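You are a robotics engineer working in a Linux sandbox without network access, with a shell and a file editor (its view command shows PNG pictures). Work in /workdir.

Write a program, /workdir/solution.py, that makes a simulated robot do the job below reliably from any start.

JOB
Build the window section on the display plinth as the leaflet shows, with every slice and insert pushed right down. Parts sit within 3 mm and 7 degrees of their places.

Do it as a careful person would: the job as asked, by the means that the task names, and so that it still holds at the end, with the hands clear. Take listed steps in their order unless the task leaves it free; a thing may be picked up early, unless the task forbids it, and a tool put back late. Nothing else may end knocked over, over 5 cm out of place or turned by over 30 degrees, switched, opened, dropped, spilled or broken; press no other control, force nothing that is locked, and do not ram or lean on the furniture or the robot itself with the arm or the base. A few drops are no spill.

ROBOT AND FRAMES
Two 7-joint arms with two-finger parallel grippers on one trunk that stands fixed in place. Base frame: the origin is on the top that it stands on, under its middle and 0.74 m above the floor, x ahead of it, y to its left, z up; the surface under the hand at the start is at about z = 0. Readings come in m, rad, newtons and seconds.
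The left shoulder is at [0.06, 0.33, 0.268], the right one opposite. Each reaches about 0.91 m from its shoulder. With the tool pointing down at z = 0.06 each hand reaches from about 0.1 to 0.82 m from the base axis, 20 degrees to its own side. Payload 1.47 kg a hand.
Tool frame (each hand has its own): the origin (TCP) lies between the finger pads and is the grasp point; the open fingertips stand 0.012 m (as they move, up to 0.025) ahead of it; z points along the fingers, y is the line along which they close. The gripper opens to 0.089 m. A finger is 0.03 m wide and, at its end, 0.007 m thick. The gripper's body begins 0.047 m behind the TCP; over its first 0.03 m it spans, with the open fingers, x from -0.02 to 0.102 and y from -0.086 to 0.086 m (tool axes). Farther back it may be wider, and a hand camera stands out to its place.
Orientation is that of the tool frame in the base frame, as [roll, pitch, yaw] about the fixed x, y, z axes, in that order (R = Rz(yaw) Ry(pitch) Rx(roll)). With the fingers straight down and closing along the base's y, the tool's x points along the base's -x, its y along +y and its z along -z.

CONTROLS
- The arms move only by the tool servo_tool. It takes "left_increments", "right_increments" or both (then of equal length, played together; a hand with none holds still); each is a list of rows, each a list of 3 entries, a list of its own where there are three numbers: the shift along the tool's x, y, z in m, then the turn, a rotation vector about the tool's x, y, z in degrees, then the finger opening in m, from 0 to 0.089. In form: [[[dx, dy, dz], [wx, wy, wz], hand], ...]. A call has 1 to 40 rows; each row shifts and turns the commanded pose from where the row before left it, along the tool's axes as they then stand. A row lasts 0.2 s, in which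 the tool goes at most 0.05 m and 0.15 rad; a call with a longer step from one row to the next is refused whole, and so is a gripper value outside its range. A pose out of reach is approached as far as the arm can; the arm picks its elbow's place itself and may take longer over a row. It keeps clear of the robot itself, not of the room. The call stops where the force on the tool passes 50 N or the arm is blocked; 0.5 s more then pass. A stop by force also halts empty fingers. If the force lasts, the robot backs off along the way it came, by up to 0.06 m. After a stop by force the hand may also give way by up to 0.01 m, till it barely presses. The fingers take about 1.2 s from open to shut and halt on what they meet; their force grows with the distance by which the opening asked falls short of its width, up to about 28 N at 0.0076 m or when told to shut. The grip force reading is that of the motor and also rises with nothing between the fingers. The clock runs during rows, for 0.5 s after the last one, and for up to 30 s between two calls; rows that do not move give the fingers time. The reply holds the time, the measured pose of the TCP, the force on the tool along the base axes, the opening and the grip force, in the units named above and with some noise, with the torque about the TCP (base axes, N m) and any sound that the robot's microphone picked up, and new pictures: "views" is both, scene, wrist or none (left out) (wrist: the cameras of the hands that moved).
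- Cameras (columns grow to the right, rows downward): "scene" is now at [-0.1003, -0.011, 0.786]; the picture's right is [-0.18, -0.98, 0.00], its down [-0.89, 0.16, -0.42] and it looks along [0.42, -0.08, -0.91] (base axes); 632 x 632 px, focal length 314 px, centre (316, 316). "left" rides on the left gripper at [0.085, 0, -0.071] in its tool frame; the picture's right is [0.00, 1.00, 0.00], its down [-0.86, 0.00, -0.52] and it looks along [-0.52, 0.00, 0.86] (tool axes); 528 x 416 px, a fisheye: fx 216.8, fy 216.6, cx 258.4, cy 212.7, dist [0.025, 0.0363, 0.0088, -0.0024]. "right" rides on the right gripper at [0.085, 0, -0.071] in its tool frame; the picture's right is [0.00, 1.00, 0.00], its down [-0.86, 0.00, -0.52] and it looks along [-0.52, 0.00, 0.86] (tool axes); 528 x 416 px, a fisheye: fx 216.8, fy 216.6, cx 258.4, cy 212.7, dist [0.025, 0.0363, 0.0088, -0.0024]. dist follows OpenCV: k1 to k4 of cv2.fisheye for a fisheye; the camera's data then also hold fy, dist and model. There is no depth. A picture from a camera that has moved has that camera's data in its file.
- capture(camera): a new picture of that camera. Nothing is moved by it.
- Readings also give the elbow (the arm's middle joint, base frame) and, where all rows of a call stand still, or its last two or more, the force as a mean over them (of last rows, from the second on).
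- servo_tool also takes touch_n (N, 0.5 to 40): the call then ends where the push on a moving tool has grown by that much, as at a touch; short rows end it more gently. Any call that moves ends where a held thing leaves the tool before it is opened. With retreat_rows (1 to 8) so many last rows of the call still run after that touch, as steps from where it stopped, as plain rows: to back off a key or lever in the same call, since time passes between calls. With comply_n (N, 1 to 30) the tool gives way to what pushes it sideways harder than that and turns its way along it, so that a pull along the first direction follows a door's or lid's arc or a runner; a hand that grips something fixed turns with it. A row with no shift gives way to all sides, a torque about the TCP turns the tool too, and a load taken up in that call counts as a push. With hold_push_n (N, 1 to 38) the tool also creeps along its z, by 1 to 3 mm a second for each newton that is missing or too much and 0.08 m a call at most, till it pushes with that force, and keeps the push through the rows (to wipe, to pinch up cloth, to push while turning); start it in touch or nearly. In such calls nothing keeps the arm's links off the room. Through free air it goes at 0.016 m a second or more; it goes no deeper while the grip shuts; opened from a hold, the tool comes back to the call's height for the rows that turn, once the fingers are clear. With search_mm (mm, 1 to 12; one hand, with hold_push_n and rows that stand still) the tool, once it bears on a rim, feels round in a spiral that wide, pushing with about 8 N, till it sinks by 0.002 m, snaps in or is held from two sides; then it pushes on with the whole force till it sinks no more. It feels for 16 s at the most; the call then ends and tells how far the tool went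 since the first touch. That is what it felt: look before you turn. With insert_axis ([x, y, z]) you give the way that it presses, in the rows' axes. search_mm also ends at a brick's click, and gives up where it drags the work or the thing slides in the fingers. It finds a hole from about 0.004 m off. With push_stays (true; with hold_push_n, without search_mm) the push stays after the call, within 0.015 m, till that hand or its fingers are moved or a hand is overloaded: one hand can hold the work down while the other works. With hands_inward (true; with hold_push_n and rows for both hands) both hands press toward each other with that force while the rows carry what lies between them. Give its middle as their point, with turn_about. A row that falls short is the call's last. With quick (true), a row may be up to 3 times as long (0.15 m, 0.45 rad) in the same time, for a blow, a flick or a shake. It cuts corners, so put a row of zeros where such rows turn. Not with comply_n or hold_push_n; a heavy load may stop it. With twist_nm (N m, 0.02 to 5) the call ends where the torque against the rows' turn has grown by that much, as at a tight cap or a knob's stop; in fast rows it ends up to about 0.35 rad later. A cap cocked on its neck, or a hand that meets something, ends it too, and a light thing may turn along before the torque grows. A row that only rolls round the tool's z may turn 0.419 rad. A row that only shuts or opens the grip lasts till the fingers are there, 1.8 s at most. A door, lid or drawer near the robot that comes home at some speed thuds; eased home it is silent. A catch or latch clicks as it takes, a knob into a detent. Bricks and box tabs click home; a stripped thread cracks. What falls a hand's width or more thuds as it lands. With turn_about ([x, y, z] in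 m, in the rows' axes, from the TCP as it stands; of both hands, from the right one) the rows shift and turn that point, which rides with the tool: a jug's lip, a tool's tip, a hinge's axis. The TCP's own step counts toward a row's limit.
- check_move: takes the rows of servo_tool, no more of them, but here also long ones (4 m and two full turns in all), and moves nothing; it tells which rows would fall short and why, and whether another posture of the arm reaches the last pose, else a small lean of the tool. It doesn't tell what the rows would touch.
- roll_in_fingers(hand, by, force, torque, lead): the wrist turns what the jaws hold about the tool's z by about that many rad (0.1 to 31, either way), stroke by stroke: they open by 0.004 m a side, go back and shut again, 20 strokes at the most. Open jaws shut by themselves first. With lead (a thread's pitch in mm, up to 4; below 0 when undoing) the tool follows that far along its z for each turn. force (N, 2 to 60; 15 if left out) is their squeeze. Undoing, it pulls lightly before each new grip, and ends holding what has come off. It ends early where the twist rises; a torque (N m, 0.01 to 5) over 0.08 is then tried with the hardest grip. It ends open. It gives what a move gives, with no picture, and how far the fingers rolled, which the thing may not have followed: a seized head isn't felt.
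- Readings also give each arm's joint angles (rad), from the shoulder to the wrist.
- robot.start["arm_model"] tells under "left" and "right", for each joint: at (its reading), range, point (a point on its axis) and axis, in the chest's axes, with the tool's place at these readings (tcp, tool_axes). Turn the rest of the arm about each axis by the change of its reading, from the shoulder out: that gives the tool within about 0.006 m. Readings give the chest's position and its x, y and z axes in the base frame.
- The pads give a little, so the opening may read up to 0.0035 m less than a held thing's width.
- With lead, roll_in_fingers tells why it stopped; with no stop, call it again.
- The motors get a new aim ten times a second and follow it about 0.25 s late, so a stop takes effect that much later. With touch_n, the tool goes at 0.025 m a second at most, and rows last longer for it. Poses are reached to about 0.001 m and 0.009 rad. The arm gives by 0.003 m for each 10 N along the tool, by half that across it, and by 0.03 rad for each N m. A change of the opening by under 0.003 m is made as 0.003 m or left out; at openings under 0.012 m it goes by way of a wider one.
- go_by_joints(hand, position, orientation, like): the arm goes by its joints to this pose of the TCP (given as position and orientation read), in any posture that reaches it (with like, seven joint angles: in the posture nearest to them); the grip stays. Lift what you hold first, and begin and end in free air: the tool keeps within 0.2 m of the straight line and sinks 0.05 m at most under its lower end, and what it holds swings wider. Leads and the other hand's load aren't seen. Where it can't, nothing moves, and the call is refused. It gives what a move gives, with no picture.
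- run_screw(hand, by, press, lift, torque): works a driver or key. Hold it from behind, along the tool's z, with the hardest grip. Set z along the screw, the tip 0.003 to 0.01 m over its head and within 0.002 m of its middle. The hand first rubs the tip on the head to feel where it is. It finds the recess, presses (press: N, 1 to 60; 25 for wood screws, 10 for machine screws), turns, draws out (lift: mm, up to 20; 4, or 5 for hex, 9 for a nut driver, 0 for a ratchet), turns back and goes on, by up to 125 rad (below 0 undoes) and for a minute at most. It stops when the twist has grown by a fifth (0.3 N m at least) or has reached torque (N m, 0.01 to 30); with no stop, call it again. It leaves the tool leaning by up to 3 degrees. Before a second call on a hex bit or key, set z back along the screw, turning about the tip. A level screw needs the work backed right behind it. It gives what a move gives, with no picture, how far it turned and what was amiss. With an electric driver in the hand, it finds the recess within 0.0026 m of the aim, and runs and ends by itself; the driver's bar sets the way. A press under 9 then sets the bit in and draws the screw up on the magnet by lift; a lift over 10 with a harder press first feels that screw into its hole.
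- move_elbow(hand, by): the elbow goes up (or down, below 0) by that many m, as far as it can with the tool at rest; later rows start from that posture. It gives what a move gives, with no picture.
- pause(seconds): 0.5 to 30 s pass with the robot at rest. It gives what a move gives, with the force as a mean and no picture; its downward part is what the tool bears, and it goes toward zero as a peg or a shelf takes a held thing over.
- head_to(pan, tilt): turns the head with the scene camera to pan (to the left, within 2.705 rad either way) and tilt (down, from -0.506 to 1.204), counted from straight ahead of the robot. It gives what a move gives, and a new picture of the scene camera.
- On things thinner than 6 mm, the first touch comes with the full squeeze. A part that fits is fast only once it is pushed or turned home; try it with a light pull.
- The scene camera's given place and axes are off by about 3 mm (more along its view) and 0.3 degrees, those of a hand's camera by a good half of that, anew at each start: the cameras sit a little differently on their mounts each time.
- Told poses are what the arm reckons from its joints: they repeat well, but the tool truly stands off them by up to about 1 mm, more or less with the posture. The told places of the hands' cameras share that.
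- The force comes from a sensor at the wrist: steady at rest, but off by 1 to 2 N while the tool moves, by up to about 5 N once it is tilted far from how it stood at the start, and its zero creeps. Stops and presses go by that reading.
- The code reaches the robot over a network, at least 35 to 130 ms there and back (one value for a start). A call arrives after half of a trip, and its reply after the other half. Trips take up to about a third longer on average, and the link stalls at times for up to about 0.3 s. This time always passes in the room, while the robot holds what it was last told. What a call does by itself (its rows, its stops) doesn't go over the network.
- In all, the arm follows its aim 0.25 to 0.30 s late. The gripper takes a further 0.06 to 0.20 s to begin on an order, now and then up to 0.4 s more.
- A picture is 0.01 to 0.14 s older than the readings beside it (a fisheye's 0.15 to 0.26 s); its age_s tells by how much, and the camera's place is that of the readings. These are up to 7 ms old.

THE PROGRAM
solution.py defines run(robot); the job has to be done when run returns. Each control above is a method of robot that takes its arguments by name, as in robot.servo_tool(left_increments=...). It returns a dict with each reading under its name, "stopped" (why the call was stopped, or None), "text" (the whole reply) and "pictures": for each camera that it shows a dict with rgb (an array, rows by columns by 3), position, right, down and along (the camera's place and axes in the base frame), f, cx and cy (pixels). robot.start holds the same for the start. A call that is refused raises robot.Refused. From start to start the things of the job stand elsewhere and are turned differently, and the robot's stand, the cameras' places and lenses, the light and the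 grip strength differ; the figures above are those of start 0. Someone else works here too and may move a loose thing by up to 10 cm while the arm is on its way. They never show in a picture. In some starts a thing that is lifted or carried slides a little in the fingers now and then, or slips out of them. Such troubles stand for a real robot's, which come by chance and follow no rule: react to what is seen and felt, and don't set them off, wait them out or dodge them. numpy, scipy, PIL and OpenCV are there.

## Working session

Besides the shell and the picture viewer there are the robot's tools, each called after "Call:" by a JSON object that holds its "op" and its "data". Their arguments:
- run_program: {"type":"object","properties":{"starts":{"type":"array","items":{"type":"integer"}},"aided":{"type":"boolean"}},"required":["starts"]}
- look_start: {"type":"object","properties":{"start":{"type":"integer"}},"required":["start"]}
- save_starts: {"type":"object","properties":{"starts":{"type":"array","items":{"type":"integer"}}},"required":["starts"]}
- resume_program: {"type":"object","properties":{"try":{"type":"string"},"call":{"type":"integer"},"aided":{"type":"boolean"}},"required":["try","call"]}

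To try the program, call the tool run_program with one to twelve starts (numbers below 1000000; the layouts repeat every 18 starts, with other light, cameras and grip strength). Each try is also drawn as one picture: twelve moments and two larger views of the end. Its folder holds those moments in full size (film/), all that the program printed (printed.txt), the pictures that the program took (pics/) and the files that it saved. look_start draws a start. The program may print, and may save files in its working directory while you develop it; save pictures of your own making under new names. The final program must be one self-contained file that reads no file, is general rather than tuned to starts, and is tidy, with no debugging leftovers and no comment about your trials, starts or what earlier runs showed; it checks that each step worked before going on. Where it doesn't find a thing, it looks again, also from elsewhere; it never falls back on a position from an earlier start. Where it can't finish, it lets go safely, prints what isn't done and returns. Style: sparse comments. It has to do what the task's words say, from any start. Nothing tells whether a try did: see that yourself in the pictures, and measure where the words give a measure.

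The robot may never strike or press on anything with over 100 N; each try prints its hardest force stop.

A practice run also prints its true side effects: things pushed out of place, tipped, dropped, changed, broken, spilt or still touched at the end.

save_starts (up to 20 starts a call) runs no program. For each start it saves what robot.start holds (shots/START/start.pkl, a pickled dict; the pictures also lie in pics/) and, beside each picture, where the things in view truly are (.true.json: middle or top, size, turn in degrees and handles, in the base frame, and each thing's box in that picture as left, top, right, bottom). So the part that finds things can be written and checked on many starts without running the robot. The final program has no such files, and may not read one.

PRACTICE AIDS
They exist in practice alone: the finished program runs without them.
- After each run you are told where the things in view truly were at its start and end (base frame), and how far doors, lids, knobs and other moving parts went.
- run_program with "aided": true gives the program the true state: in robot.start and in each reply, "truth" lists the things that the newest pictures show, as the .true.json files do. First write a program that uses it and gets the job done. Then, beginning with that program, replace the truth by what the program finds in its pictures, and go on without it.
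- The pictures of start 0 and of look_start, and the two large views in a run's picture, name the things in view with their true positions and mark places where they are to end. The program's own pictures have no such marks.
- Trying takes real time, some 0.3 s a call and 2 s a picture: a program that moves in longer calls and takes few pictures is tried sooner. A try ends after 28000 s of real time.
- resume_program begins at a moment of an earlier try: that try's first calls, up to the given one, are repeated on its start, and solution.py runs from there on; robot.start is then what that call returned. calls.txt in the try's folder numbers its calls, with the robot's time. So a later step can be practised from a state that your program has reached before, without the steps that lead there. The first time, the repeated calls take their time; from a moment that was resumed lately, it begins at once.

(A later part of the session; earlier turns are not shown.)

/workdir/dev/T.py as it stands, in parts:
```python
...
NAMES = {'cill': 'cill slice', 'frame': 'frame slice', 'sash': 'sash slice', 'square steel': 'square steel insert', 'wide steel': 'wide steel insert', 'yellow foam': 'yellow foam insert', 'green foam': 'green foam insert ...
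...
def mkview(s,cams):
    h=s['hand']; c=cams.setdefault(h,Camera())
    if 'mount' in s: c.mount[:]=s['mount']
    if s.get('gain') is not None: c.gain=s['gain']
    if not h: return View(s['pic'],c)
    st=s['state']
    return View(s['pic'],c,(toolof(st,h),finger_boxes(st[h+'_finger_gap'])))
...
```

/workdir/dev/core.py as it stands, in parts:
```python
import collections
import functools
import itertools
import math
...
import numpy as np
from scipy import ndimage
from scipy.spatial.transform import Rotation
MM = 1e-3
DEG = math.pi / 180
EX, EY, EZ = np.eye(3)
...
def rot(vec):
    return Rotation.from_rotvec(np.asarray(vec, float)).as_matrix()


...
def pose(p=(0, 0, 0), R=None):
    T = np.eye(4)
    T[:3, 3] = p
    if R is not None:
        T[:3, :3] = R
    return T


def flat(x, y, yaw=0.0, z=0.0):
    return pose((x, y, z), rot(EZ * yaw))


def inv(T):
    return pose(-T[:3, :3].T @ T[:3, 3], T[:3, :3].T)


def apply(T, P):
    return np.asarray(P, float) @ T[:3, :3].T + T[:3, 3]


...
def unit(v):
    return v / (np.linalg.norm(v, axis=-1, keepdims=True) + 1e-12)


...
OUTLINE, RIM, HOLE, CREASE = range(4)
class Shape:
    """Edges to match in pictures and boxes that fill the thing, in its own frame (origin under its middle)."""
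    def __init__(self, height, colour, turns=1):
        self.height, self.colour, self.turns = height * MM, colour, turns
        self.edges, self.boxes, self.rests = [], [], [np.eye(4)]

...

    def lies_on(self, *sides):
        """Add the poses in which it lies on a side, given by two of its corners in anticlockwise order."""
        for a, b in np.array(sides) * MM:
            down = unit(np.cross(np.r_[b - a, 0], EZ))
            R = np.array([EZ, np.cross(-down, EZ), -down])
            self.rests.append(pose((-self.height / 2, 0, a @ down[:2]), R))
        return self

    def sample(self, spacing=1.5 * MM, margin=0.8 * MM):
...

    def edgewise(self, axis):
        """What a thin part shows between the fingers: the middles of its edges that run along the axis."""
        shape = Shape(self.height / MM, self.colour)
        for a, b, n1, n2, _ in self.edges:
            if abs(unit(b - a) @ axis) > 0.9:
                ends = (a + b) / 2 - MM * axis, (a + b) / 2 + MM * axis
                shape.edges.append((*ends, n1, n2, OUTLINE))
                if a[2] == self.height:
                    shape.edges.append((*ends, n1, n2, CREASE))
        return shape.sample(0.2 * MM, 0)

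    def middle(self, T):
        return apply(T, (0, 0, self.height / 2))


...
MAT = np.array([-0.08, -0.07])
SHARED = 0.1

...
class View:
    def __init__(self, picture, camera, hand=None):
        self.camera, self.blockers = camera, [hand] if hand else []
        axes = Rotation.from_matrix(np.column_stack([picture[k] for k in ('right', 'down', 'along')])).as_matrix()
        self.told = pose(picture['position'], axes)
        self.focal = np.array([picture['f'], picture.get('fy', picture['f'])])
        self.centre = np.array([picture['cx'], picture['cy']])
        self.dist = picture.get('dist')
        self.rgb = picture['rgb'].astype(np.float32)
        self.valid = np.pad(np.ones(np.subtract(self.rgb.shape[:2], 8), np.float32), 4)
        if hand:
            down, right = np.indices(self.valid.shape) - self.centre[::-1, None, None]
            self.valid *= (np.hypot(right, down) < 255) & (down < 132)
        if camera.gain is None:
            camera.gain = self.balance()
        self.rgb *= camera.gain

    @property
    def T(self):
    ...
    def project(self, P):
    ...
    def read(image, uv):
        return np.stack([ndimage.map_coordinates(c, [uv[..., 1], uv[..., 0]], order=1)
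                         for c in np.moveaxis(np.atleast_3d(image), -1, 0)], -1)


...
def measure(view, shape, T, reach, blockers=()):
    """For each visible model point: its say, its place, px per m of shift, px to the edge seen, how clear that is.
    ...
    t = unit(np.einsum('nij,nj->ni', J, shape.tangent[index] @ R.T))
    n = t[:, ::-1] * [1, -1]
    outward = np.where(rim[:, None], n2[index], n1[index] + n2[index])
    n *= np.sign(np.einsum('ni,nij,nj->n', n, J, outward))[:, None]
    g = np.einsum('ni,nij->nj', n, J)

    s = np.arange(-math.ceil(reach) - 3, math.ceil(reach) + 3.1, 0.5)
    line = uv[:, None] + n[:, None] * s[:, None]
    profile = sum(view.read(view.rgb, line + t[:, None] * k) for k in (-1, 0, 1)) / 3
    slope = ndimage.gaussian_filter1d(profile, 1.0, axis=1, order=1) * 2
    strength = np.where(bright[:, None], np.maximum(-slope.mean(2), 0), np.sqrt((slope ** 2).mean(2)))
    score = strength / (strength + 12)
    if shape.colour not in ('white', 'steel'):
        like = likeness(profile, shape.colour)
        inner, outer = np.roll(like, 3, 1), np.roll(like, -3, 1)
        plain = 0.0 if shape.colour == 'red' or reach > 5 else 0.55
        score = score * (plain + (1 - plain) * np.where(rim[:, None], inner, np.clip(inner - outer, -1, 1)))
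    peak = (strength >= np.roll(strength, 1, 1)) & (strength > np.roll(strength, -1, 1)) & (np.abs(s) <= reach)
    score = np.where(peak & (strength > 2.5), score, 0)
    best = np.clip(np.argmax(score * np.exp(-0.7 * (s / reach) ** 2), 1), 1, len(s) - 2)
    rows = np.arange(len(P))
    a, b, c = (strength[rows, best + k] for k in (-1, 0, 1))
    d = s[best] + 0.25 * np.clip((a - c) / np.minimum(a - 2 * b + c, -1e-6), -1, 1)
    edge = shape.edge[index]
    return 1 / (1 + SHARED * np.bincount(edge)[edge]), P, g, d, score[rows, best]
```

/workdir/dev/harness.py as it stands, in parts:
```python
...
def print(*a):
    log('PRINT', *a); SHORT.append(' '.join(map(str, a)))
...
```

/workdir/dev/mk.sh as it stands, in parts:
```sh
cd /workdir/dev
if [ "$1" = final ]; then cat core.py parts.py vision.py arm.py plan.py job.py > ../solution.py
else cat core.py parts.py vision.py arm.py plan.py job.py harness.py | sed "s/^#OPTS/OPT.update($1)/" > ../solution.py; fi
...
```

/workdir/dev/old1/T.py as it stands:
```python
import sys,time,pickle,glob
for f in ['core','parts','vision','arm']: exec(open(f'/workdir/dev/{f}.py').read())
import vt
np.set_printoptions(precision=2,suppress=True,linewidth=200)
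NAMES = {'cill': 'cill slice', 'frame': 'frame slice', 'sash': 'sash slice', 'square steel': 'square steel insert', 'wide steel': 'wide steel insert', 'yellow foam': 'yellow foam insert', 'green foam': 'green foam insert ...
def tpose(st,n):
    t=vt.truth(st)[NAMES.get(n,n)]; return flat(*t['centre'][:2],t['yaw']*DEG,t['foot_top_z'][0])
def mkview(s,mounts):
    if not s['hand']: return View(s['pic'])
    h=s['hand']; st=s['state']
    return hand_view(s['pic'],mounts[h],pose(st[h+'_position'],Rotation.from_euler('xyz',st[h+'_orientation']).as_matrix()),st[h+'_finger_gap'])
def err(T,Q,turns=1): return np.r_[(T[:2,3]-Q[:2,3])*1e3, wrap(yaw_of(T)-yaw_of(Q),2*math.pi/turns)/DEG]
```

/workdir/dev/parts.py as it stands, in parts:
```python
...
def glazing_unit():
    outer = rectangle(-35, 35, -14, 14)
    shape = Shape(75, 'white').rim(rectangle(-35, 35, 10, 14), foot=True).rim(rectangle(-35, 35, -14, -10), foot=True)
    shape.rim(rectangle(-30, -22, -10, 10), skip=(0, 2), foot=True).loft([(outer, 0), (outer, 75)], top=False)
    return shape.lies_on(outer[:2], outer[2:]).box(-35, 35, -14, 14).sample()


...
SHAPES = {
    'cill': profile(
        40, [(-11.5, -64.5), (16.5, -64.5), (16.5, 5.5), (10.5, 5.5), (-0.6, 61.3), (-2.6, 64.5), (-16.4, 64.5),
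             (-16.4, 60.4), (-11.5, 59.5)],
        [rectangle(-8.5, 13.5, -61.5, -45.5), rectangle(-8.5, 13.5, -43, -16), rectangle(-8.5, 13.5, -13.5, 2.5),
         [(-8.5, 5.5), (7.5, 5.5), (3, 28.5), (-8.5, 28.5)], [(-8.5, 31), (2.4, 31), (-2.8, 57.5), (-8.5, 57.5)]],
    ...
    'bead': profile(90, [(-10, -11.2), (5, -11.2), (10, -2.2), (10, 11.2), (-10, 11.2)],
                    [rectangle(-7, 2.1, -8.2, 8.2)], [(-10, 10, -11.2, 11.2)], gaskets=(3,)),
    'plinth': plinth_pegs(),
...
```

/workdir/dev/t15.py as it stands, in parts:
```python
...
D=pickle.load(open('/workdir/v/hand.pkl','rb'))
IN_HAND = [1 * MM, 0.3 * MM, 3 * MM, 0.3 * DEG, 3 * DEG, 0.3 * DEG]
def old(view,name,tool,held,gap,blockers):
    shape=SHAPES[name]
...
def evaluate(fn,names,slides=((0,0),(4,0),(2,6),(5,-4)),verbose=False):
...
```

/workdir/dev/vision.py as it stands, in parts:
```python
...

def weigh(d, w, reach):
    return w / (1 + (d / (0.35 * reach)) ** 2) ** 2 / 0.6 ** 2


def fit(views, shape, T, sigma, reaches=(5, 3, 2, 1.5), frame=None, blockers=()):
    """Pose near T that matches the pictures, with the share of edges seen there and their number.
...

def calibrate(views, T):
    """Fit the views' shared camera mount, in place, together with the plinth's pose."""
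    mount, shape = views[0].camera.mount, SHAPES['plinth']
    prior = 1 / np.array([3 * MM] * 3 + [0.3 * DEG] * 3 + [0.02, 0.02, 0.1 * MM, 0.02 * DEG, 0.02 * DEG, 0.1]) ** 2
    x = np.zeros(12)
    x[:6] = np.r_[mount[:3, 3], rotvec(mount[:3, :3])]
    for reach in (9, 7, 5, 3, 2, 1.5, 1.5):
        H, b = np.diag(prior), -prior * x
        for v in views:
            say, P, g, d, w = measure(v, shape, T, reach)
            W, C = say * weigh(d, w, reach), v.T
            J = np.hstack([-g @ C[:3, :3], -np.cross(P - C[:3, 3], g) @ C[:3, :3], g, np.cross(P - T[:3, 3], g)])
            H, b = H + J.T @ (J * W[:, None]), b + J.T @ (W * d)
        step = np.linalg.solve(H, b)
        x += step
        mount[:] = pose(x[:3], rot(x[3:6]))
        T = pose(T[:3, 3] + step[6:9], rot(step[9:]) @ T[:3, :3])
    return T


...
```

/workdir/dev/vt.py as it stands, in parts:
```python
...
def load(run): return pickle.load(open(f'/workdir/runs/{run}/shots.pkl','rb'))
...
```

View /workdir/v/a.png

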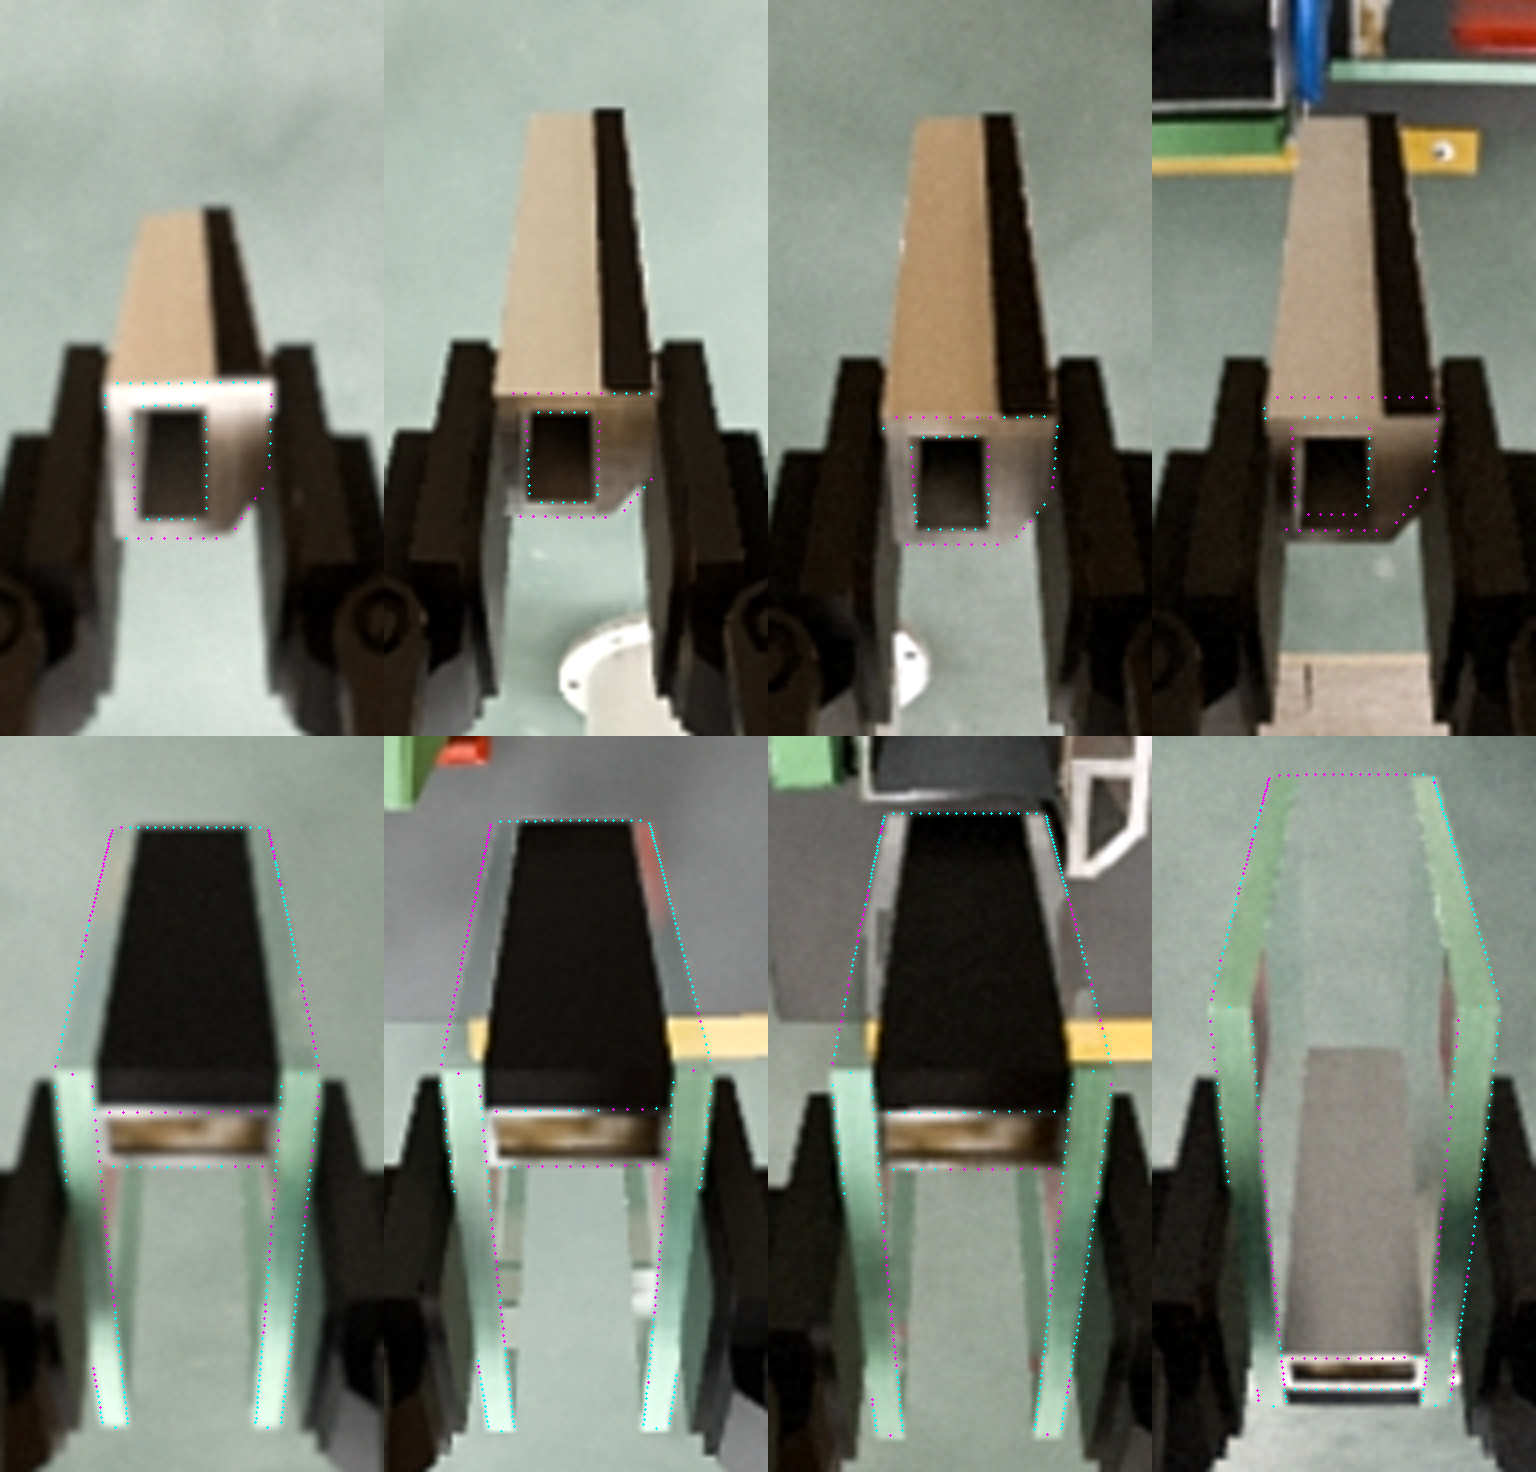

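```bash
cd /workdir/dev; python3 - <<'E'
def sub(f,a,b):
    s=open(f).read(); assert s.count(a)==1,(f,a,s.count(a)); open(f,'w').write(s.replace(a,b))
sub('core.py','''    def lies_on(self, *sides):''','''    def strip(self, a, b):
        """The borders of a band that runs up a side between two points, given in anticlockwise order."""
        a, b = np.array([(*a, 0), (*b, 0)]) * MM
        up, along = EZ * self.height, unit(b - a)
        for start, end, outward in [(a, a + up, -along), (b, b + up, along), (a, b, -EZ)]:
            self.edges.append((start, end, np.cross(along, EZ), outward, CREASE))
        return self

    def lies_on(self, *sides):''')
sub('core.py','''    def edgewise(self, axis):
        """What a thin part shows between the fingers: the middles of its edges that run along the axis."""
        shape = Shape(self.height / MM, self.colour)
        for a, b, n1, n2, _ in self.edges:
            if abs(unit(b - a) @ axis) > 0.9:
                ends = (a + b) / 2 - MM * axis, (a + b) / 2 + MM * axis
                shape.edges.append((*ends, n1, n2, OUTLINE))
                if a[2] == self.height:
                    shape.edges.append((*ends, n1, n2, CREASE))
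        return shape.sample(0.2 * MM, 0)
''','''    def pinched(self, axis, gap):
        """The part as it shows in the shade of fingers that close along the axis; a thin one shows edge on."""
        shape = Shape(self.height / MM, self.colour)
        if gap > 0.013:
            shape.edges = [(*edge, CREASE if kind == RIM else kind) for *edge, kind in self.edges]
            shape.boxes = self.boxes
            return shape.sample()
        for a, b, n1, n2, _ in self.edges:
            if abs(unit(b - a) @ axis) > 0.9:
                ends = (a + b) / 2 - MM * axis, (a + b) / 2 + MM * axis
                if a[2] < self.height / 2:
                    shape.edges.append((*ends, n1, n2, OUTLINE))
                elif a[2] == self.height:
                    shape.edges.append((*ends, n2, n1, CREASE))
        shape.strict = True
        return shape.sample(0.2 * MM, 0)
''')
sub('core.py',"self.height, self.colour, self.turns = height * MM, colour, turns","self.height, self.colour, self.turns, self.strict = height * MM, colour, turns, colour == 'red'")
sub('core.py','''        plain = 0.0 if shape.colour == 'red' or reach > 5 else 0.55
''','''        plain = np.where(shape.kind[index, None] == CREASE, 1.0, 0.0 if shape.strict or reach > 5 else 0.55)
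''')
sub('parts.py',"    return shape.lies_on(outer[:2], outer[2:])","    shape.strip((-35, 10), (-35, -10)).strip((-22, -10), (-22, 10))\n    return shape.lies_on(outer[:2], outer[2:])")
sub('parts.py',"[(-10, 10, -11.2, 11.2)], gaskets=(3,)),","[(-10, 10, -11.2, 11.2)]).strip((9.7, 12), (3.2, 12)).sample(),")
E
cat > t17.py <<'E'
__name__='x'; exec(open('t15.py').read())
STARTS=[(0,0)]+[(d,t) for d in (2,5,8) for t in (-6,-3,0,3,6)]
def new(view,name,tool,held,gap,blockers):
    shape=SHAPES[name].pinched(held[1,:3],gap)
    if GAMMA!=1: view.rgb=(255*(view.rgb/255)**GAMMA).astype(np.float32) if not hasattr(view,'lin') else view.rgb; view.lin=1
    best=0.3; out=held; q=0
    for down, tilt in STARTS:
        guess = tool @ pose(EZ * down * MM, rot(EY * tilt * DEG)) @ held
        T, share, n = fit([view], shape, guess, SIG, REACH, tool, blockers)
        score=share+(BONUS if down==0 else 0)
        if score > best: best, out, q = score, inv(tool) @ T, share
    return out,q
SIG=[0.5*MM,0.3*MM,2*MM,0.3*DEG,2*DEG,0.3*DEG]; REACH=(3,2,1.5); BONUS=0.06; GAMMA=1
if len(sys.argv)==1:
    evaluate(new,['square steel','wide steel','yellow foam','green foam','bridge','bead','glazing'])
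else: evaluate(new,sys.argv[1:],verbose=True)
E
python3 t17.py
cat > t18.py <<'E'
exec(open('T.py').read())
for run in ['../runs/026_start5','../runs/026_start6','../runs/026_start7','../runs/023_start3']:
  S=pickle.load(open(run+'/shots.pkl','rb'))
  for G in (1,1.5,2.2):
    cams={}; R=[]
    for s in S:
        v=mkview(s,cams)
        if s['tag'] in ('pre cill','pre frame','pre sash'):
            n=s['tag'][4:]; t=s['truth'][NAMES[n]]; Q=flat(*t['centre'][:2],t['yaw']*DEG)
            v.rgb=(255*(v.rgb/255)**G).astype(np.float32)
            T,q,_=fit([v],SHAPES[n],Q,[4*MM,4*MM,1*MM,1e-4,1e-4,0.1])
            say,P,g,d,w=measure(v,SHAPES[n],T,2)
            top=apply(inv(T),P)[:,2]>SHAPES[n].height-1e-4
            k=top&(w>0.4); R.append([np.mean(d[k]),np.std(d[k]),np.mean(d[k]/np.linalg.norm(g[k],axis=1))/MM,q])
    print(run[8:],G,np.mean(R,0))
E
python3 t18.py
```

```text
square steel  n=17 rms foot x [0.6  0.63 0.55 0.62] z [0.52 0.5  0.53 0.56] max x [1.55 1.71 1.27 1.54] z [1.6  1.21 1.57 1.57] y 0.31 q 0.68 min 0.41 0.17s
wide steel    n=17 rms foot x [0.69 0.73 0.69 0.89] z [0.55 0.57 0.55 0.64] max x [1.25 1.3  1.25 2.34] z [1.23 1.53 1.32 1.6 ] y 0.58 q 0.65 min 0.55 0.20s
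yellow foam   n=15 rms foot x [1.71 2.59 2.6  1.72] z [1.48 1.18 1.18 1.45] max x [3.52 7.57 7.78 3.64] z [5.04 3.73 3.83 4.89] y 0.00 q 0.89 min 0.62 0.09s
green foam    n=11 rms foot x [3.88 5.29 4.31 5.07] z [0.74 2.42 1.64 1.87] max x [12.11 12.79 11.33 12.33] z [1.3  5.34 3.96 4.94] y 0.00 q 0.73 min 0.62 0.08s
bridge        n=6 rms foot x [0.67 0.68 0.66 0.68] z [0.52 0.42 0.47 0.43] max x [1.18 1.16 1.14 1.18] z [1.02 0.87 0.93 0.9 ] y 0.00 q 0.82 min 0.67 0.07s
bead          n=5 rms foot x [0.76 1.86 5.37 2.05] z [0.75 1.19 2.26 0.97] max x [1.07 3.77 7.1  3.34] z [1.53 2.14 3.69 1.61] y 0.93 q 0.66 min 0.59 0.21s
glazing       n=11 rms foot x [0.51 0.5  2.05 0.6 ] z [0.54 0.9  0.89 0.71] max x [0.91 0.81 3.94 1.14] z [0.91 1.76 2.21 1.31] y 0.73 q 0.64 min 0.50 0.26s
026_start5 1 [0.28 0.31 0.18 0.81]
026_start5 1.5 [0.18 0.29 0.11 0.86]
026_start5 2.2 [0.06 0.27 0.04 0.87]
026_start6 1 [0.23 0.27 0.15 0.85]
026_start6 1.5 [0.13 0.26 0.09 0.88]
026_start6 2.2 [0.02 0.25 0.02 0.88]
026_start7 1 [0.18 0.26 0.12 0.88]
026_start7 1.5 [0.08 0.24 0.06 0.9 ]
026_start7 2.2 [-0.03  0.24 -0.01  0.89]
023_start3 1 [0.37 0.32 0.23 0.77]
023_start3 1.5 [0.22 0.26 0.14 0.86]
023_start3 2.2 [0.04 0.23 0.03 0.9 ]
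```

```bash
cd /workdir/dev; python3 - <<'E'
def sub(f,a,b):
    s=open(f).read(); assert s.count(a)==1,(f,a,s.count(a)); open(f,'w').write(s.replace(a,b))
sub('core.py','''        self.rgb *= camera.gain
''','''        self.rgb *= camera.gain
        self.light = self.rgb ** GAMMA
''')
sub('core.py','SHARED = 0.1','GAMMA = 2.2')
sub('core.py','SHARED *','0.1 *')
s=open('core.py').read()
a=s.index("    profile = sum(view.read(view.rgb"); b=s.index("    score = strength / (strength + 12)")
s=s[:a]+'''    light = sum(view.read(view.light, line + t[:, None] * k) for k in (-1, 0, 1)) / 3
    profile = light ** (1 / GAMMA)

    def steepness(values):
        slope = ndimage.gaussian_filter1d(values, 1.0, axis=1, order=1) * 2
        return np.where(bright[:, None], np.maximum(-slope.mean(2), 0), np.sqrt((slope ** 2).mean(2)))

    strength, true = steepness(profile), steepness(light)
'''+s[b:]
a=s.index("    best = np.clip(np.argmax(score * np.exp"); b=s.index("    edge = shape.edge[index]")
s=s[:a]+'''    best = np.clip(np.argmax(score * np.exp(-0.7 * (s / reach) ** 2), 1), 3, len(s) - 4)
    rows = np.arange(len(P))
    at = best - 2 + np.argmax([true[rows, best + k] for k in range(-2, 3)], 0)
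    a, b, c = (true[rows, at + k] for k in (-1, 0, 1))
    d = s[at] + 0.25 * np.clip((a - c) / np.minimum(a - 2 * b + c, -1e-6), -1, 1)
'''+s[b:]
open('core.py','w').write(s)
sub('core.py','''                if a[2] < self.height / 2:
                    shape.edges.append((*ends, n1, n2, OUTLINE))
                elif a[2] == self.height:
                    shape.edges.append((*ends, n2, n1, CREASE))
''','''                shape.edges.append((*ends, n1, n2, OUTLINE))
                if a[2] == self.height:
                    shape.edges.append((*ends, n1, n2, CREASE))
''')
sub('core.py',"np.where(shape.kind[index, None] == CREASE, 1.0, 0.0 if shape.strict or reach > 5 else 0.55)","0.0 if shape.strict or reach > 5 else 0.55")
E
sed -i 's/    if GAMMA!=1: view.*//; s/; GAMMA=1$//' t17.py; python3 t17.py; sed -i 's/for G in (1,1.5,2.2)/for G in (1,)/; /v.rgb=(255/d' t18.py; python3 t18.py; python3 t17.py "yellow foam" "green foam" bead | cut -c1-200
```

```text
square steel  n=17 rms foot x [0.44 0.49 0.43 0.46] z [0.52 0.53 0.52 0.59] max x [1.02 1.13 0.85 0.93] z [1.4  1.13 1.24 1.42] y 0.33 q 0.69 min 0.42 0.16s
wide steel    n=17 rms foot x [0.62 0.61 0.84 0.6 ] z [0.61 0.71 0.59 0.67] max x [0.99 0.92 1.81 0.94] z [1.55 1.62 1.45 1.36] y 0.57 q 0.65 min 0.53 0.18s
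yellow foam   n=15 rms foot x [0.84 2.78 0.83 2.24] z [0.56 1.11 0.57 1.67] max x [1.93 8.28 1.93 6.7 ] z [1.06 3.44 1.07 5.82] y 0.00 q 0.86 min 0.55 0.07s
green foam    n=11 rms foot x [0.64 0.83 0.64 0.61] z [0.73 0.68 0.73 0.65] max x [1.12 2.02 1.11 1.14] z [1.29 1.31 1.29 1.24] y 0.00 q 0.79 min 0.60 0.07s
bridge        n=6 rms foot x [1.46 1.45 1.44 1.35] z [4.07 4.01 4.02 3.03] max x [2.22 2.31 2.27 2.24] z [5.7  5.58 5.82 4.58] y 0.00 q 0.59 min 0.42 0.06s
bead          n=5 rms foot x [0.89 0.99 1.55 0.97] z [0.49 1.02 1.08 1.02] max x [1.4  1.43 2.44 1.4 ] z [0.86 1.99 1.98 2.  ] y 0.85 q 0.76 min 0.68 0.20s
glazing       n=11 rms foot x [0.74 0.73 1.06 0.73] z [0.4  0.48 0.39 0.5 ] max x [1.38 1.35 2.6  1.28] z [0.74 0.87 0.74 0.93] y 0.73 q 0.70 min 0.63 0.26s
026_start5 1 [0.05 0.24 0.04 0.88]
026_start6 1 [0.02 0.24 0.02 0.89]
026_start7 1 [-0.03  0.23 -0.01  0.9 ]
023_start3 1 [0.03 0.21 0.02 0.9 ]
    023_start3 lift yellow foam 1 [ 0.4 -0.   0.4  0.3  0.8] [ 0.4 -0.   0.5  0.4  0.8] [0.4 0.  0.4 0.2 0.7] [0.4 0.  0.5 0.4 0.7]
    024_start3 lift yellow foam 0 [0.3 0.  0.  0.4 0.8] [0.3 0.  0.1 0.4 0.8] [ 0.3  0.  -0.2  0.3  0.9] [0.2 0.  0.3 0.5 0.9]
    024_start3 hover yellow foam 0 [ 0.8 -0.  -0.2  0.6  0.6] [ 5.  -0.  -1.7  4.2  0.7] [ 0.8 -0.  -0.2  0.6  0.6] [ 5.  -0.  -1.7  4.1  0.7]
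    025_start3 lift yellow foam 0 [ 1.9 -0.  -0.8  1.6  0.6] [ 4.1  0.  -0.7  3.1  0.7] [ 1.9 -0.  -0.8  1.6  0.6] [ 6.7  0.  -5.8  5.5  0.6]
    025_start3 hover yellow foam 0 [ 1.2 -0.   1.1  0.9  0.7] [-8.3 -0.   3.4 -6.7  0.6] [ 1.  -0.   1.1  0.8  0.7] [ 0.8 -0.   1.2  0.7  0.7]
    026_start5 lift yellow foam 0 [1.2 0.  0.9 0.6 1. ] [1.2 0.  0.8 0.5 1. ] [1.2 0.  0.9 0.6 1. ] [1.2 0.  0.8 0.5 1. ]
    026_start5 hover yellow foam 0 [1.  0.  0.1 0.5 1. ] [ 1.   0.  -0.1  0.4  1. ] [ 1.   0.  -0.   0.5  1. ] [ 1.1  0.  -0.1  0.5  1. ]
    026_start6 lift yellow foam 0 [ 0.6  0.  -0.4  0.6  0.8] [ 0.6  0.  -0.4  0.6  0.8] [ 0.6  0.  -0.4  0.6  0.8] [ 0.6  0.  -0.3  0.6  0.8]
    026_start6 hover yellow foam 0 [-0.   0.   0.1 -0.   0.9] [0. 0. 0. 0. 1.] [-0.  -0.  -0.  -0.1  1. ] [-0.1  0.   0.2  0.1  1. ]
    026_start7 lift yellow foam 0 [ 0.1 -0.   0.   0.2  1. ] [ 0.1 -0.   0.   0.3  1. ] [ 0.1 -0.   0.   0.2  1. ] [ 0.1 -0.   0.1  0.3  1. ]
    026_start7 hover yellow foam 0 [ 1.2 -0.   0.1  0.6  0.9] [ 1.2 -0.  -0.1  0.5  1. ] [ 1.2 -0.  -0.1  0.5  1. ] [ 1.2 -0.  -0.1  0.5  1. ]
    030_start2 transfer/track yellow foam 0 [ 0.2 -0.  -0.9 -0.1  0.9] [ 0.2 -0.  -1.2 -0.2  0.9] [ 0.2 -0.  -0.9 -0.1  0.9] [ 0.2 -0.  -1.2 -0.2  0.9]
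    030_start2 transfer/lower/sight/track yellow foam 0 [ 0.3 -0.   0.8  0.2  0.8] [ 0.3 -0.   0.7  0.2  0.8] [ 0.2 -0.   0.8  0.2  0.8] [ 0.3 -0.   0.7  0.2  0.8]
    030_start8 transfer/track yellow foam 1 [ 0.5 -0.   0.   0.2  1. ] [ 0.5 -0.  -0.   0.2  1. ] [ 0.5 -0.   0.   0.2  1. ] [ 0.5 -0.  -0.   0.2  1. ]
    030_start8 transfer/lower/sight/track yellow foam 1 [-0.2  0.  -0.2 -0.4  0.9] [-0.2 -0.  -0.3 -0.5  1. ] [-0.2  0.  -0.3 -0.5  1. ] [-0.2  0.  -0.3 -0.5  1. ]
yellow foam   n=15 rms foot x [0.84 2.78 0.83 2.24] z [0.56 1.11 0.57 1.67] max x [1.93 8.28 1.93 6.7 ] z [1.06 3.44 1.07 5.82] y 0.00 q 0.86 min 0.55 0.07s
    023_start3 lift green foam 1 [-0.2 -0.  -0.4  0.   0.8] [-0.3 -0.  -0.2  0.1  0.8] [-0.3  0.  -0.4 -0.1  0.8] [-0.2 -0.  -0.2  0.2  0.8]
    024_start3 lift green foam 0 [ 0.3  0.  -0.1  0.4  0.8] [ 0.3  0.  -0.1  0.4  0.8] [ 0.3  0.  -0.1  0.4  0.8] [ 0.3 -0.   0.2  0.6  0.9]
    024_start3 hover green foam 0 [ 0.9 -0.   0.2  0.6  0.7] [ 0.8 -0.   0.2  0.6  0.7] [ 0.9 -0.   0.2  0.6  0.7] [ 0.9 -0.   0.2  0.6  0.7]
    025_start3 lift green foam 0 [-0.  -0.  -0.6  0.1  0.8] [ 2.  -0.  -0.7  1.4  0.6] [-0.  -0.  -0.6  0.1  0.8] [-0.1 -0.  -0.5  0.2  0.8]
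    025_start3 hover green foam 0 [ 0.6 -0.   0.6  0.4  0.7] [ 0.5 -0.   0.6  0.4  0.7] [ 0.6 -0.   0.6  0.4  0.7] [ 0.6 -0.   0.6  0.4  0.7]
    026_start5 lift green foam 0 [ 0.9 -0.   0.8  0.5  1. ] [ 1.  -0.   0.7  0.4  1. ] [ 0.9 -0.   0.7  0.4  1. ] [ 1.  -0.   0.7  0.4  1. ]
    026_start5 hover green foam 0 [ 1.1 -0.   0.9  0.6  0.9] [ 1.1 -0.   0.8  0.5  0.9] [ 1.1 -0.   0.9  0.6  0.9] [ 1.1 -0.   0.8  0.5  0.9]
    026_start6 lift green foam 0 [ 0.8 -0.  -1.2  0.6  0.7] [ 0.  -0.  -1.   0.3  0.9] [ 0.8 -0.  -1.2  0.6  0.7] [ 0.2 -0.  -0.9  0.5  0.8]
    026_start6 hover green foam 0 [ 0.3 -0.   0.4  0.2  0.7] [ 0.2 -0.   0.5  0.2  0.7] [ 0.3 -0.   0.4  0.2  0.7] [ 0.3 -0.   0.5  0.2  0.7]
    026_start7 lift green foam 0 [-0.5 -0.  -1.3 -0.1  1. ] [-0.4 -0.  -1.3 -0.   1. ] [-0.5 -0.  -1.3 -0.1  1. ] [-0.5 -0.  -1.2 -0.1  1. ]
    026_start7 hover green foam 0 [ 0.1 -0.   0.3 -0.1  0.7] [ 0.  -0.   0.2 -0.2  0.8] [-0.  -0.   0.4 -0.1  0.7] [-0.4 -0.   0.3 -0.4  0.7]
green foam    n=11 rms foot x [0.64 0.83 0.64 0.61] z [0.73 0.68 0.73 0.65] max x [1.12 2.02 1.11 1.14] z [1.29 1.31 1.29 1.24] y 0.00 q 0.79 min 0.60 0.07s
    024_start3 lift bead 0 [ 0.3 -0.5 -0.5  0.3  0.8] [-0.9 -0.3 -1.1 -0.5  0.8] [-2.4 -0.1 -1.4 -1.5  0.7] [-0.7 -0.4 -1.1 -0.5  0.8]
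    024_start3 hover bead 1 [-1.4 -0.3  0.3 -0.9  0.8] [-1.4 -0.3  0.2 -1.   0.8] [-1.5 -0.3  0.2 -1.   0.8] [-1.4 -0.3  0.2 -1.   0.8]
    026_start5 lift bead 0 [ 1.3 -1.5  0.1  0.8  0.7] [ 1.3 -1.5  0.3  1.   0.7] [ 1.3 -1.5  0.1  0.8  0.7] [ 1.3 -1.5  0.1  0.8  0.7]
    026_start6 lift bead 0 [ 0.1 -1.  -0.2  0.2  0.8] [ 0.1 -1.   0.1  0.3  0.8] [ 0.1 -1.  -0.2  0.2  0.8] [ 0.1 -1.   0.1  0.4  0.8]
    026_start6 hover bead 1 [-0.6  0.   0.9 -0.3  0.7] [ 0.7 -0.1 -2.   0.6  0.7] [-1.5  0.1 -2.  -0.7  0.7] [ 0.8 -0.1 -2.   0.7  0.7]
bead          n=5 rms foot x [0.89 0.99 1.55 0.97] z [0.49 1.02 1.08 1.02] max x [1.4  1.43 2.44 1.4 ] z [0.86 1.99 1.98 2.  ] y 0.85 q 0.76 min 0.68 0.19s
```

```bash
cd /workdir/dev; python3 - <<'E'
def sub(f,a,b):
    s=open(f).read(); assert s.count(a)==1,(f,a,s.count(a)); open(f,'w').write(s.replace(a,b))
s=open('core.py').read()
a=s.index("    def pinched(self"); b=s.index("    def middle(self")
s=s[:a]+'''    def shaded(self):
        """The same with no face taken for bright, as in the shade of the fingers."""
        shape = copy.copy(self)
        shape.kind = np.where(self.kind == RIM, CREASE, self.kind)
        return shape

'''+s[b:]
s=s.replace("import collections\n","import collections\nimport copy\n").replace("from scipy import ndimage","from scipy import ndimage, signal")
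open('core.py','w').write(s)
sub('core.py',"self.height, self.colour, self.turns, self.strict = height * MM, colour, turns, colour == 'red'","self.height, self.colour, self.turns = height * MM, colour, turns")
sub('core.py',"0.0 if shape.strict or reach > 5 else 0.55","0.0 if shape.colour == 'red' or reach > 5 else 0.55")
sub('vision.py','''def calibrate(views, T):''','''def slide(down, tilt, forward=0.0):
    return pose((forward, 0, down), rot(EY * tilt))


def in_hand(view, shape, tool, held, blockers):
    """The part's pose in the tool's frame; it was held there last, and may have slid down or swung since."""
    best, shape = (0.35, held), shape.shaded()
    for down, tilt in [(0, 0), *itertools.product((2, 5, 8), (-6, -3, 0, 3, 6))]:
        guess = tool @ slide(down * MM, tilt * DEG) @ held
        T, share, _ = fit([view], shape, guess, IN_HAND, (3, 2, 1.5), tool, blockers)
        best = max(best, (share + 0.06 * (down == 0), inv(tool) @ T), key=lambda found: found[0])
    return best[1]


def edge_on(view, shape, tool, held):
    """As in_hand for a thin part: its corners must explain the sharp steps in the strip between the fingers."""
    eye, angles = apply(inv(tool), view.T[:3, 3]), np.arange(15, 85, 0.1) * DEG
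    strip = eye * (1, 0, 1) + 0.11 * np.column_stack([-np.cos(angles), 0 * angles, np.sin(angles)])
    light = sum(view.read(view.light, view.project(apply(tool, strip + EY * k * MM))) for k in (-1, 0, 1)) / 3
    slope, true = (np.linalg.norm(ndimage.gaussian_filter1d(values, 1.5, 0, 1), axis=1)
                   for values in (light ** (1 / GAMMA), light))
    peaks, about = signal.find_peaks(slope, prominence=1.0, wlen=15)
    steps = angles[[k - 2 + np.argmax(true[k - 2:k + 3]) if k > 1 else k for k in peaks]]
    sharp = about['prominences'] / (about['prominences'] + 4)

    P, R = apply(held, shape.points), held[:3, :3]
    facing = np.maximum(*((normal @ R.T * (eye - P)).sum(1) for normal in (shape.n1, shape.n2))) > 0
    x, _, z = P[facing & (np.abs(shape.tangent @ R[1]) > 0.9) & (np.abs(P[:, 1]) < 1.2 * MM)].T
    slides = np.mgrid[-3:10:0.3, -10:10:0.2, -1:1.1:0.5].reshape(3, -1, 1)
    down, tilt, forward = slides * np.array([MM, DEG, MM])[:, None, None]
    seen = np.arctan2(z * np.cos(tilt) - x * np.sin(tilt) + down - eye[2],
                      eye[0] - x * np.cos(tilt) - z * np.sin(tilt) - forward)
    met = np.exp(-(np.abs(seen[..., None] - steps).min(1) / (0.35 * DEG)) ** 2)
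    inside = (steps > seen.min(1, keepdims=True)) & (steps < seen.max(1, keepdims=True))
    far = (slides[..., 0].T ** 2) @ [1, 2, 10]
    score = (met - inside * (1 - met)) @ sharp + 0.3 * np.exp(-far / 8) - far / 300
    k = np.argmax(score)
    return slide(down[k, 0], tilt[k, 0], forward[k, 0]) @ held


def calibrate(views, T):''')
sub('vision.py','''def weigh(d, w, reach):''','''IN_HAND = [0.5 * MM, 0.3 * MM, 2 * MM, 0.3 * DEG, 2 * DEG, 0.3 * DEG]


def weigh(d, w, reach):''')
sub('job.py',"IN_HAND = [1 * MM, 0.3 * MM, 3 * MM, 0.3 * DEG, 3 * DEG, 0.3 * DEG]\n","")
E
sed -i '/^IN_HAND/d' t15.py
cat > t17.py <<'E'
__name__='x'; exec(open('t15.py').read())
def new(view,name,tool,held,gap,blockers):
    if gap<0.013: return edge_on(view,SHAPES[name],tool,held),1
    return in_hand(view,SHAPES[name],tool,held,blockers),1
if len(sys.argv)==1:
    evaluate(new,['square steel','wide steel','yellow foam','green foam','bridge','bead','glazing'])
else: evaluate(new,sys.argv[1:],verbose=True)
E
python3 t17.py "yellow foam" "green foam" bridge | cut -c1-200
```

```text
    023_start3 lift yellow foam 1 [0.3 0.  1.2 0.6 1. ] [0.2 0.  1.4 0.6 1. ] [0.  0.  1.3 0.4 1. ] [0.2 0.  1.3 0.6 1. ]
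    024_start3 lift yellow foam 0 [0.  0.  0.6 0.4 1. ] [-0.   0.   0.5  0.4  1. ] [0.  0.  0.4 0.4 1. ] [0.2 0.  0.4 0.6 1. ]
    024_start3 hover yellow foam 0 [ 0.   0.  -0.   0.4  1. ] [-0.3  0.   0.2  0.2  1. ] [-0.5  0.   0.7  0.4  1. ] [-0.   0.   0.1  0.4  1. ]
    025_start3 lift yellow foam 0 [-0.5  0.  -0.   0.4  1. ] [-0.5  0.   0.2  0.4  1. ] [-0.5  0.   0.1  0.4  1. ] [-0.3  0.   0.1  0.6  1. ]
    025_start3 hover yellow foam 0 [1.  0.  1.2 0.8 1. ] [1.5 0.  0.8 0.8 1. ] [1.5 0.  0.7 0.8 1. ] [1.5 0.  0.7 0.8 1. ]
    026_start5 lift yellow foam 0 [1.  0.  0.9 0.4 1. ] [1.  0.  0.8 0.4 1. ] [1.3 0.  0.4 0.2 1. ] [1.5 0.  0.4 0.4 1. ]
    026_start5 hover yellow foam 0 [0.8 0.  0.3 0.6 1. ] [ 1.   0.  -0.1  0.4  1. ] [ 1.   0.  -0.2  0.4  1. ] [ 1.2  0.  -0.2  0.6  1. ]
    026_start6 lift yellow foam 0 [ 0.5  0.  -0.   0.8  1. ] [0.5 0.  0.2 0.8 1. ] [0.5 0.  0.1 0.8 1. ] [0.5 0.  0.1 0.8 1. ]
    026_start6 hover yellow foam 0 [0. 0. 0. 0. 1.] [ 0.   0.  -0.1  0.   1. ] [-0.5  0.   0.4 -0.   1. ] [-0.5  0.   0.4 -0.   1. ]
    026_start7 lift yellow foam 0 [0.  0.  0.3 0.4 1. ] [-0.   0.   0.2  0.4  1. ] [-0.2  0.   0.7  0.6  1. ] [-0.3  0.   0.7  0.6  1. ]
    026_start7 hover yellow foam 0 [1.1 0.  0.3 0.8 1. ] [ 1.5  0.  -0.1  0.8  1. ] [ 1.3  0.  -0.2  0.6  1. ] [ 1.5  0.  -0.2  0.8  1. ]
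    030_start2 transfer/track yellow foam 0 [ 0.   0.  -0.3  0.   1. ] [ 0.3  0.  -1.  -0.2  1. ] [ 0.2  0.  -1.1 -0.2  1. ] [ 0.3  0.  -1.1 -0.2  1. ]
    030_start2 transfer/lower/sight/track yellow foam 0 [0.3 0.  0.6 0.2 1. ] [ 0.8  0.  -0.7 -0.2  1. ] [ 0.7  0.  -0.8 -0.2  1. ] [ 0.8  0.  -0.8 -0.2  1. ]
    030_start8 transfer/track yellow foam 1 [0.5 0.  0.3 0.4 1. ] [ 0.7  0.  -0.1  0.2  1. ] [ 0.8  0.  -0.2  0.2  1. ] [ 1.   0.  -0.2  0.4  1. ]
    030_start8 transfer/lower/sight/track yellow foam 1 [-0.3  0.   0.  -0.2  1. ] [-0.2  0.  -0.1 -0.2  1. ] [-0.3  0.   0.1 -0.2  1. ] [ 0.3  0.  -0.5 -0.2  1. ]
yellow foam   n=15 rms foot x [0.57 0.74 0.77 0.84] z [0.56 0.58 0.61 0.59] max x [1.05 1.49 1.52 1.49] z [1.2  1.36 1.27 1.26] y 0.00 q 1.00 min 1.00 0.02s
    023_start3 lift green foam 1 [-0.2  0.  -0.3  0.2  1. ] [-0.2  0.  -0.1  0.2  1. ] [-0.2  0.  -0.2  0.2  1. ] [-0.2  0.  -0.2  0.2  1. ]
    024_start3 lift green foam 0 [0.4 0.  0.  0.6 1. ] [0.1 0.  0.5 0.8 1. ] [-0.1  0.   0.7  0.6  1. ] [0.1 0.  0.7 0.8 1. ]
    024_start3 hover green foam 0 [0.9 0.  0.3 0.6 1. ] [0.8 0.  0.2 0.6 1. ] [0.9 0.  0.4 0.6 1. ] [1.1 0.  0.4 0.8 1. ]
    025_start3 lift green foam 0 [ 0.3  0.  -1.2  0.2  1. ] [ 2.   0.  -4.6  1.8  1. ] [ 2.1  0.  -4.7  1.8  1. ] [ 2.   0.  -4.7  1.8  1. ]
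    025_start3 hover green foam 0 [0.6 0.  0.3 0.4 1. ] [0.6 0.  0.5 0.4 1. ] [0.6 0.  0.4 0.4 1. ] [0.8 0.  0.4 0.6 1. ]
    026_start5 lift green foam 0 [0.9 0.  1.2 0.6 1. ] [0.8 0.  1.1 0.6 1. ] [0.9 0.  1.3 0.6 1. ] [0.8 0.  1.3 0.6 1. ]
    026_start5 hover green foam 0 [0.9 0.  1.2 0.6 1. ] [1.3 0.  0.8 0.6 1. ] [0.9 0.  1.3 0.6 1. ] [0.8 0.  1.3 0.6 1. ]
    026_start6 lift green foam 0 [-0.4  0.  -0.6  0.4  1. ] [-0.4  0.  -0.7  0.4  1. ] [-0.4  0.  -0.5  0.4  1. ] [-0.4  0.  -0.5  0.4  1. ]
    026_start6 hover green foam 0 [0.6 0.  0.3 0.4 1. ] [0.6 0.  0.5 0.4 1. ] [0.6 0.  0.4 0.4 1. ] [0.6 0.  0.4 0.4 1. ]
    026_start7 lift green foam 0 [-0.5  0.  -1.2  0.   1. ] [-0.5  0.  -1.3  0.   1. ] [-0.8  0.  -1.1 -0.2  1. ] [-0.5  0.  -1.1 -0.   1. ]
    026_start7 hover green foam 0 [0.  0.  0.6 0.  1. ] [0.  0.  0.5 0.  1. ] [ 0.2  0.   0.1 -0.2  1. ] [0.5 0.  0.1 0.  1. ]
green foam    n=11 rms foot x [0.58 0.88 0.87 0.88] z [0.78 1.55 1.6  1.6 ] max x [0.89 2.04 2.11 2.01] z [1.2  4.64 4.74 4.73] y 0.00 q 1.00 min 1.00 0.02s
    026_start5 lift bridge 0 [0.7 0.  0.6 0.4 1. ] [ 1.3  0.  -0.4  0.2  1. ] [0.9 0.  0.1 0.2 1. ] [1.2 0.  0.1 0.4 1. ]
    026_start5 hover bridge 0 [0.9 0.  0.6 0.2 1. ] [1.  0.  0.2 0.  1. ] [0.9 0.  0.7 0.2 1. ] [0.8 0.  0.7 0.2 1. ]
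    026_start6 lift bridge 1 [ 0.7  0.  -0.3  0.4  1. ] [ 0.7  0.  -0.4  0.4  1. ] [ 0.7  0.  -0.5  0.4  1. ] [ 1.   0.  -0.5  0.6  1. ]
    026_start6 hover bridge 0 [-0.5  0.  -0.3  0.   1. ] [-0.7  0.  -0.1  0.2  1. ] [-17.1   0.    0.7 -10.    1. ] [-0.7  0.   0.1  0.2  1. ]
    026_start7 lift bridge 0 [ 0.   0.  -0.6  0.   1. ] [-0.3  0.  -0.4 -0.2  1. ] [-0.3  0.  -0.5 -0.2  1. ] [ 0.   0.  -0.5 -0.   1. ]
    026_start7 hover bridge 0 [-0.7  0.  -0.3 -0.4  1. ] [-0.7  0.  -0.4 -0.4  1. ] [-22.2   0.    1.  -12.6   1. ] [-0.8  0.   0.1 -0.2  1. ]
bridge        n=6 rms foot x [ 0.65  0.85 11.45  0.85] z [0.47 0.34 0.66 0.41] max x [ 0.86  1.34 22.21  1.18] z [0.6  0.4  1.05 0.7 ] y 0.00 q 1.00 min 1.00 0.03s
```

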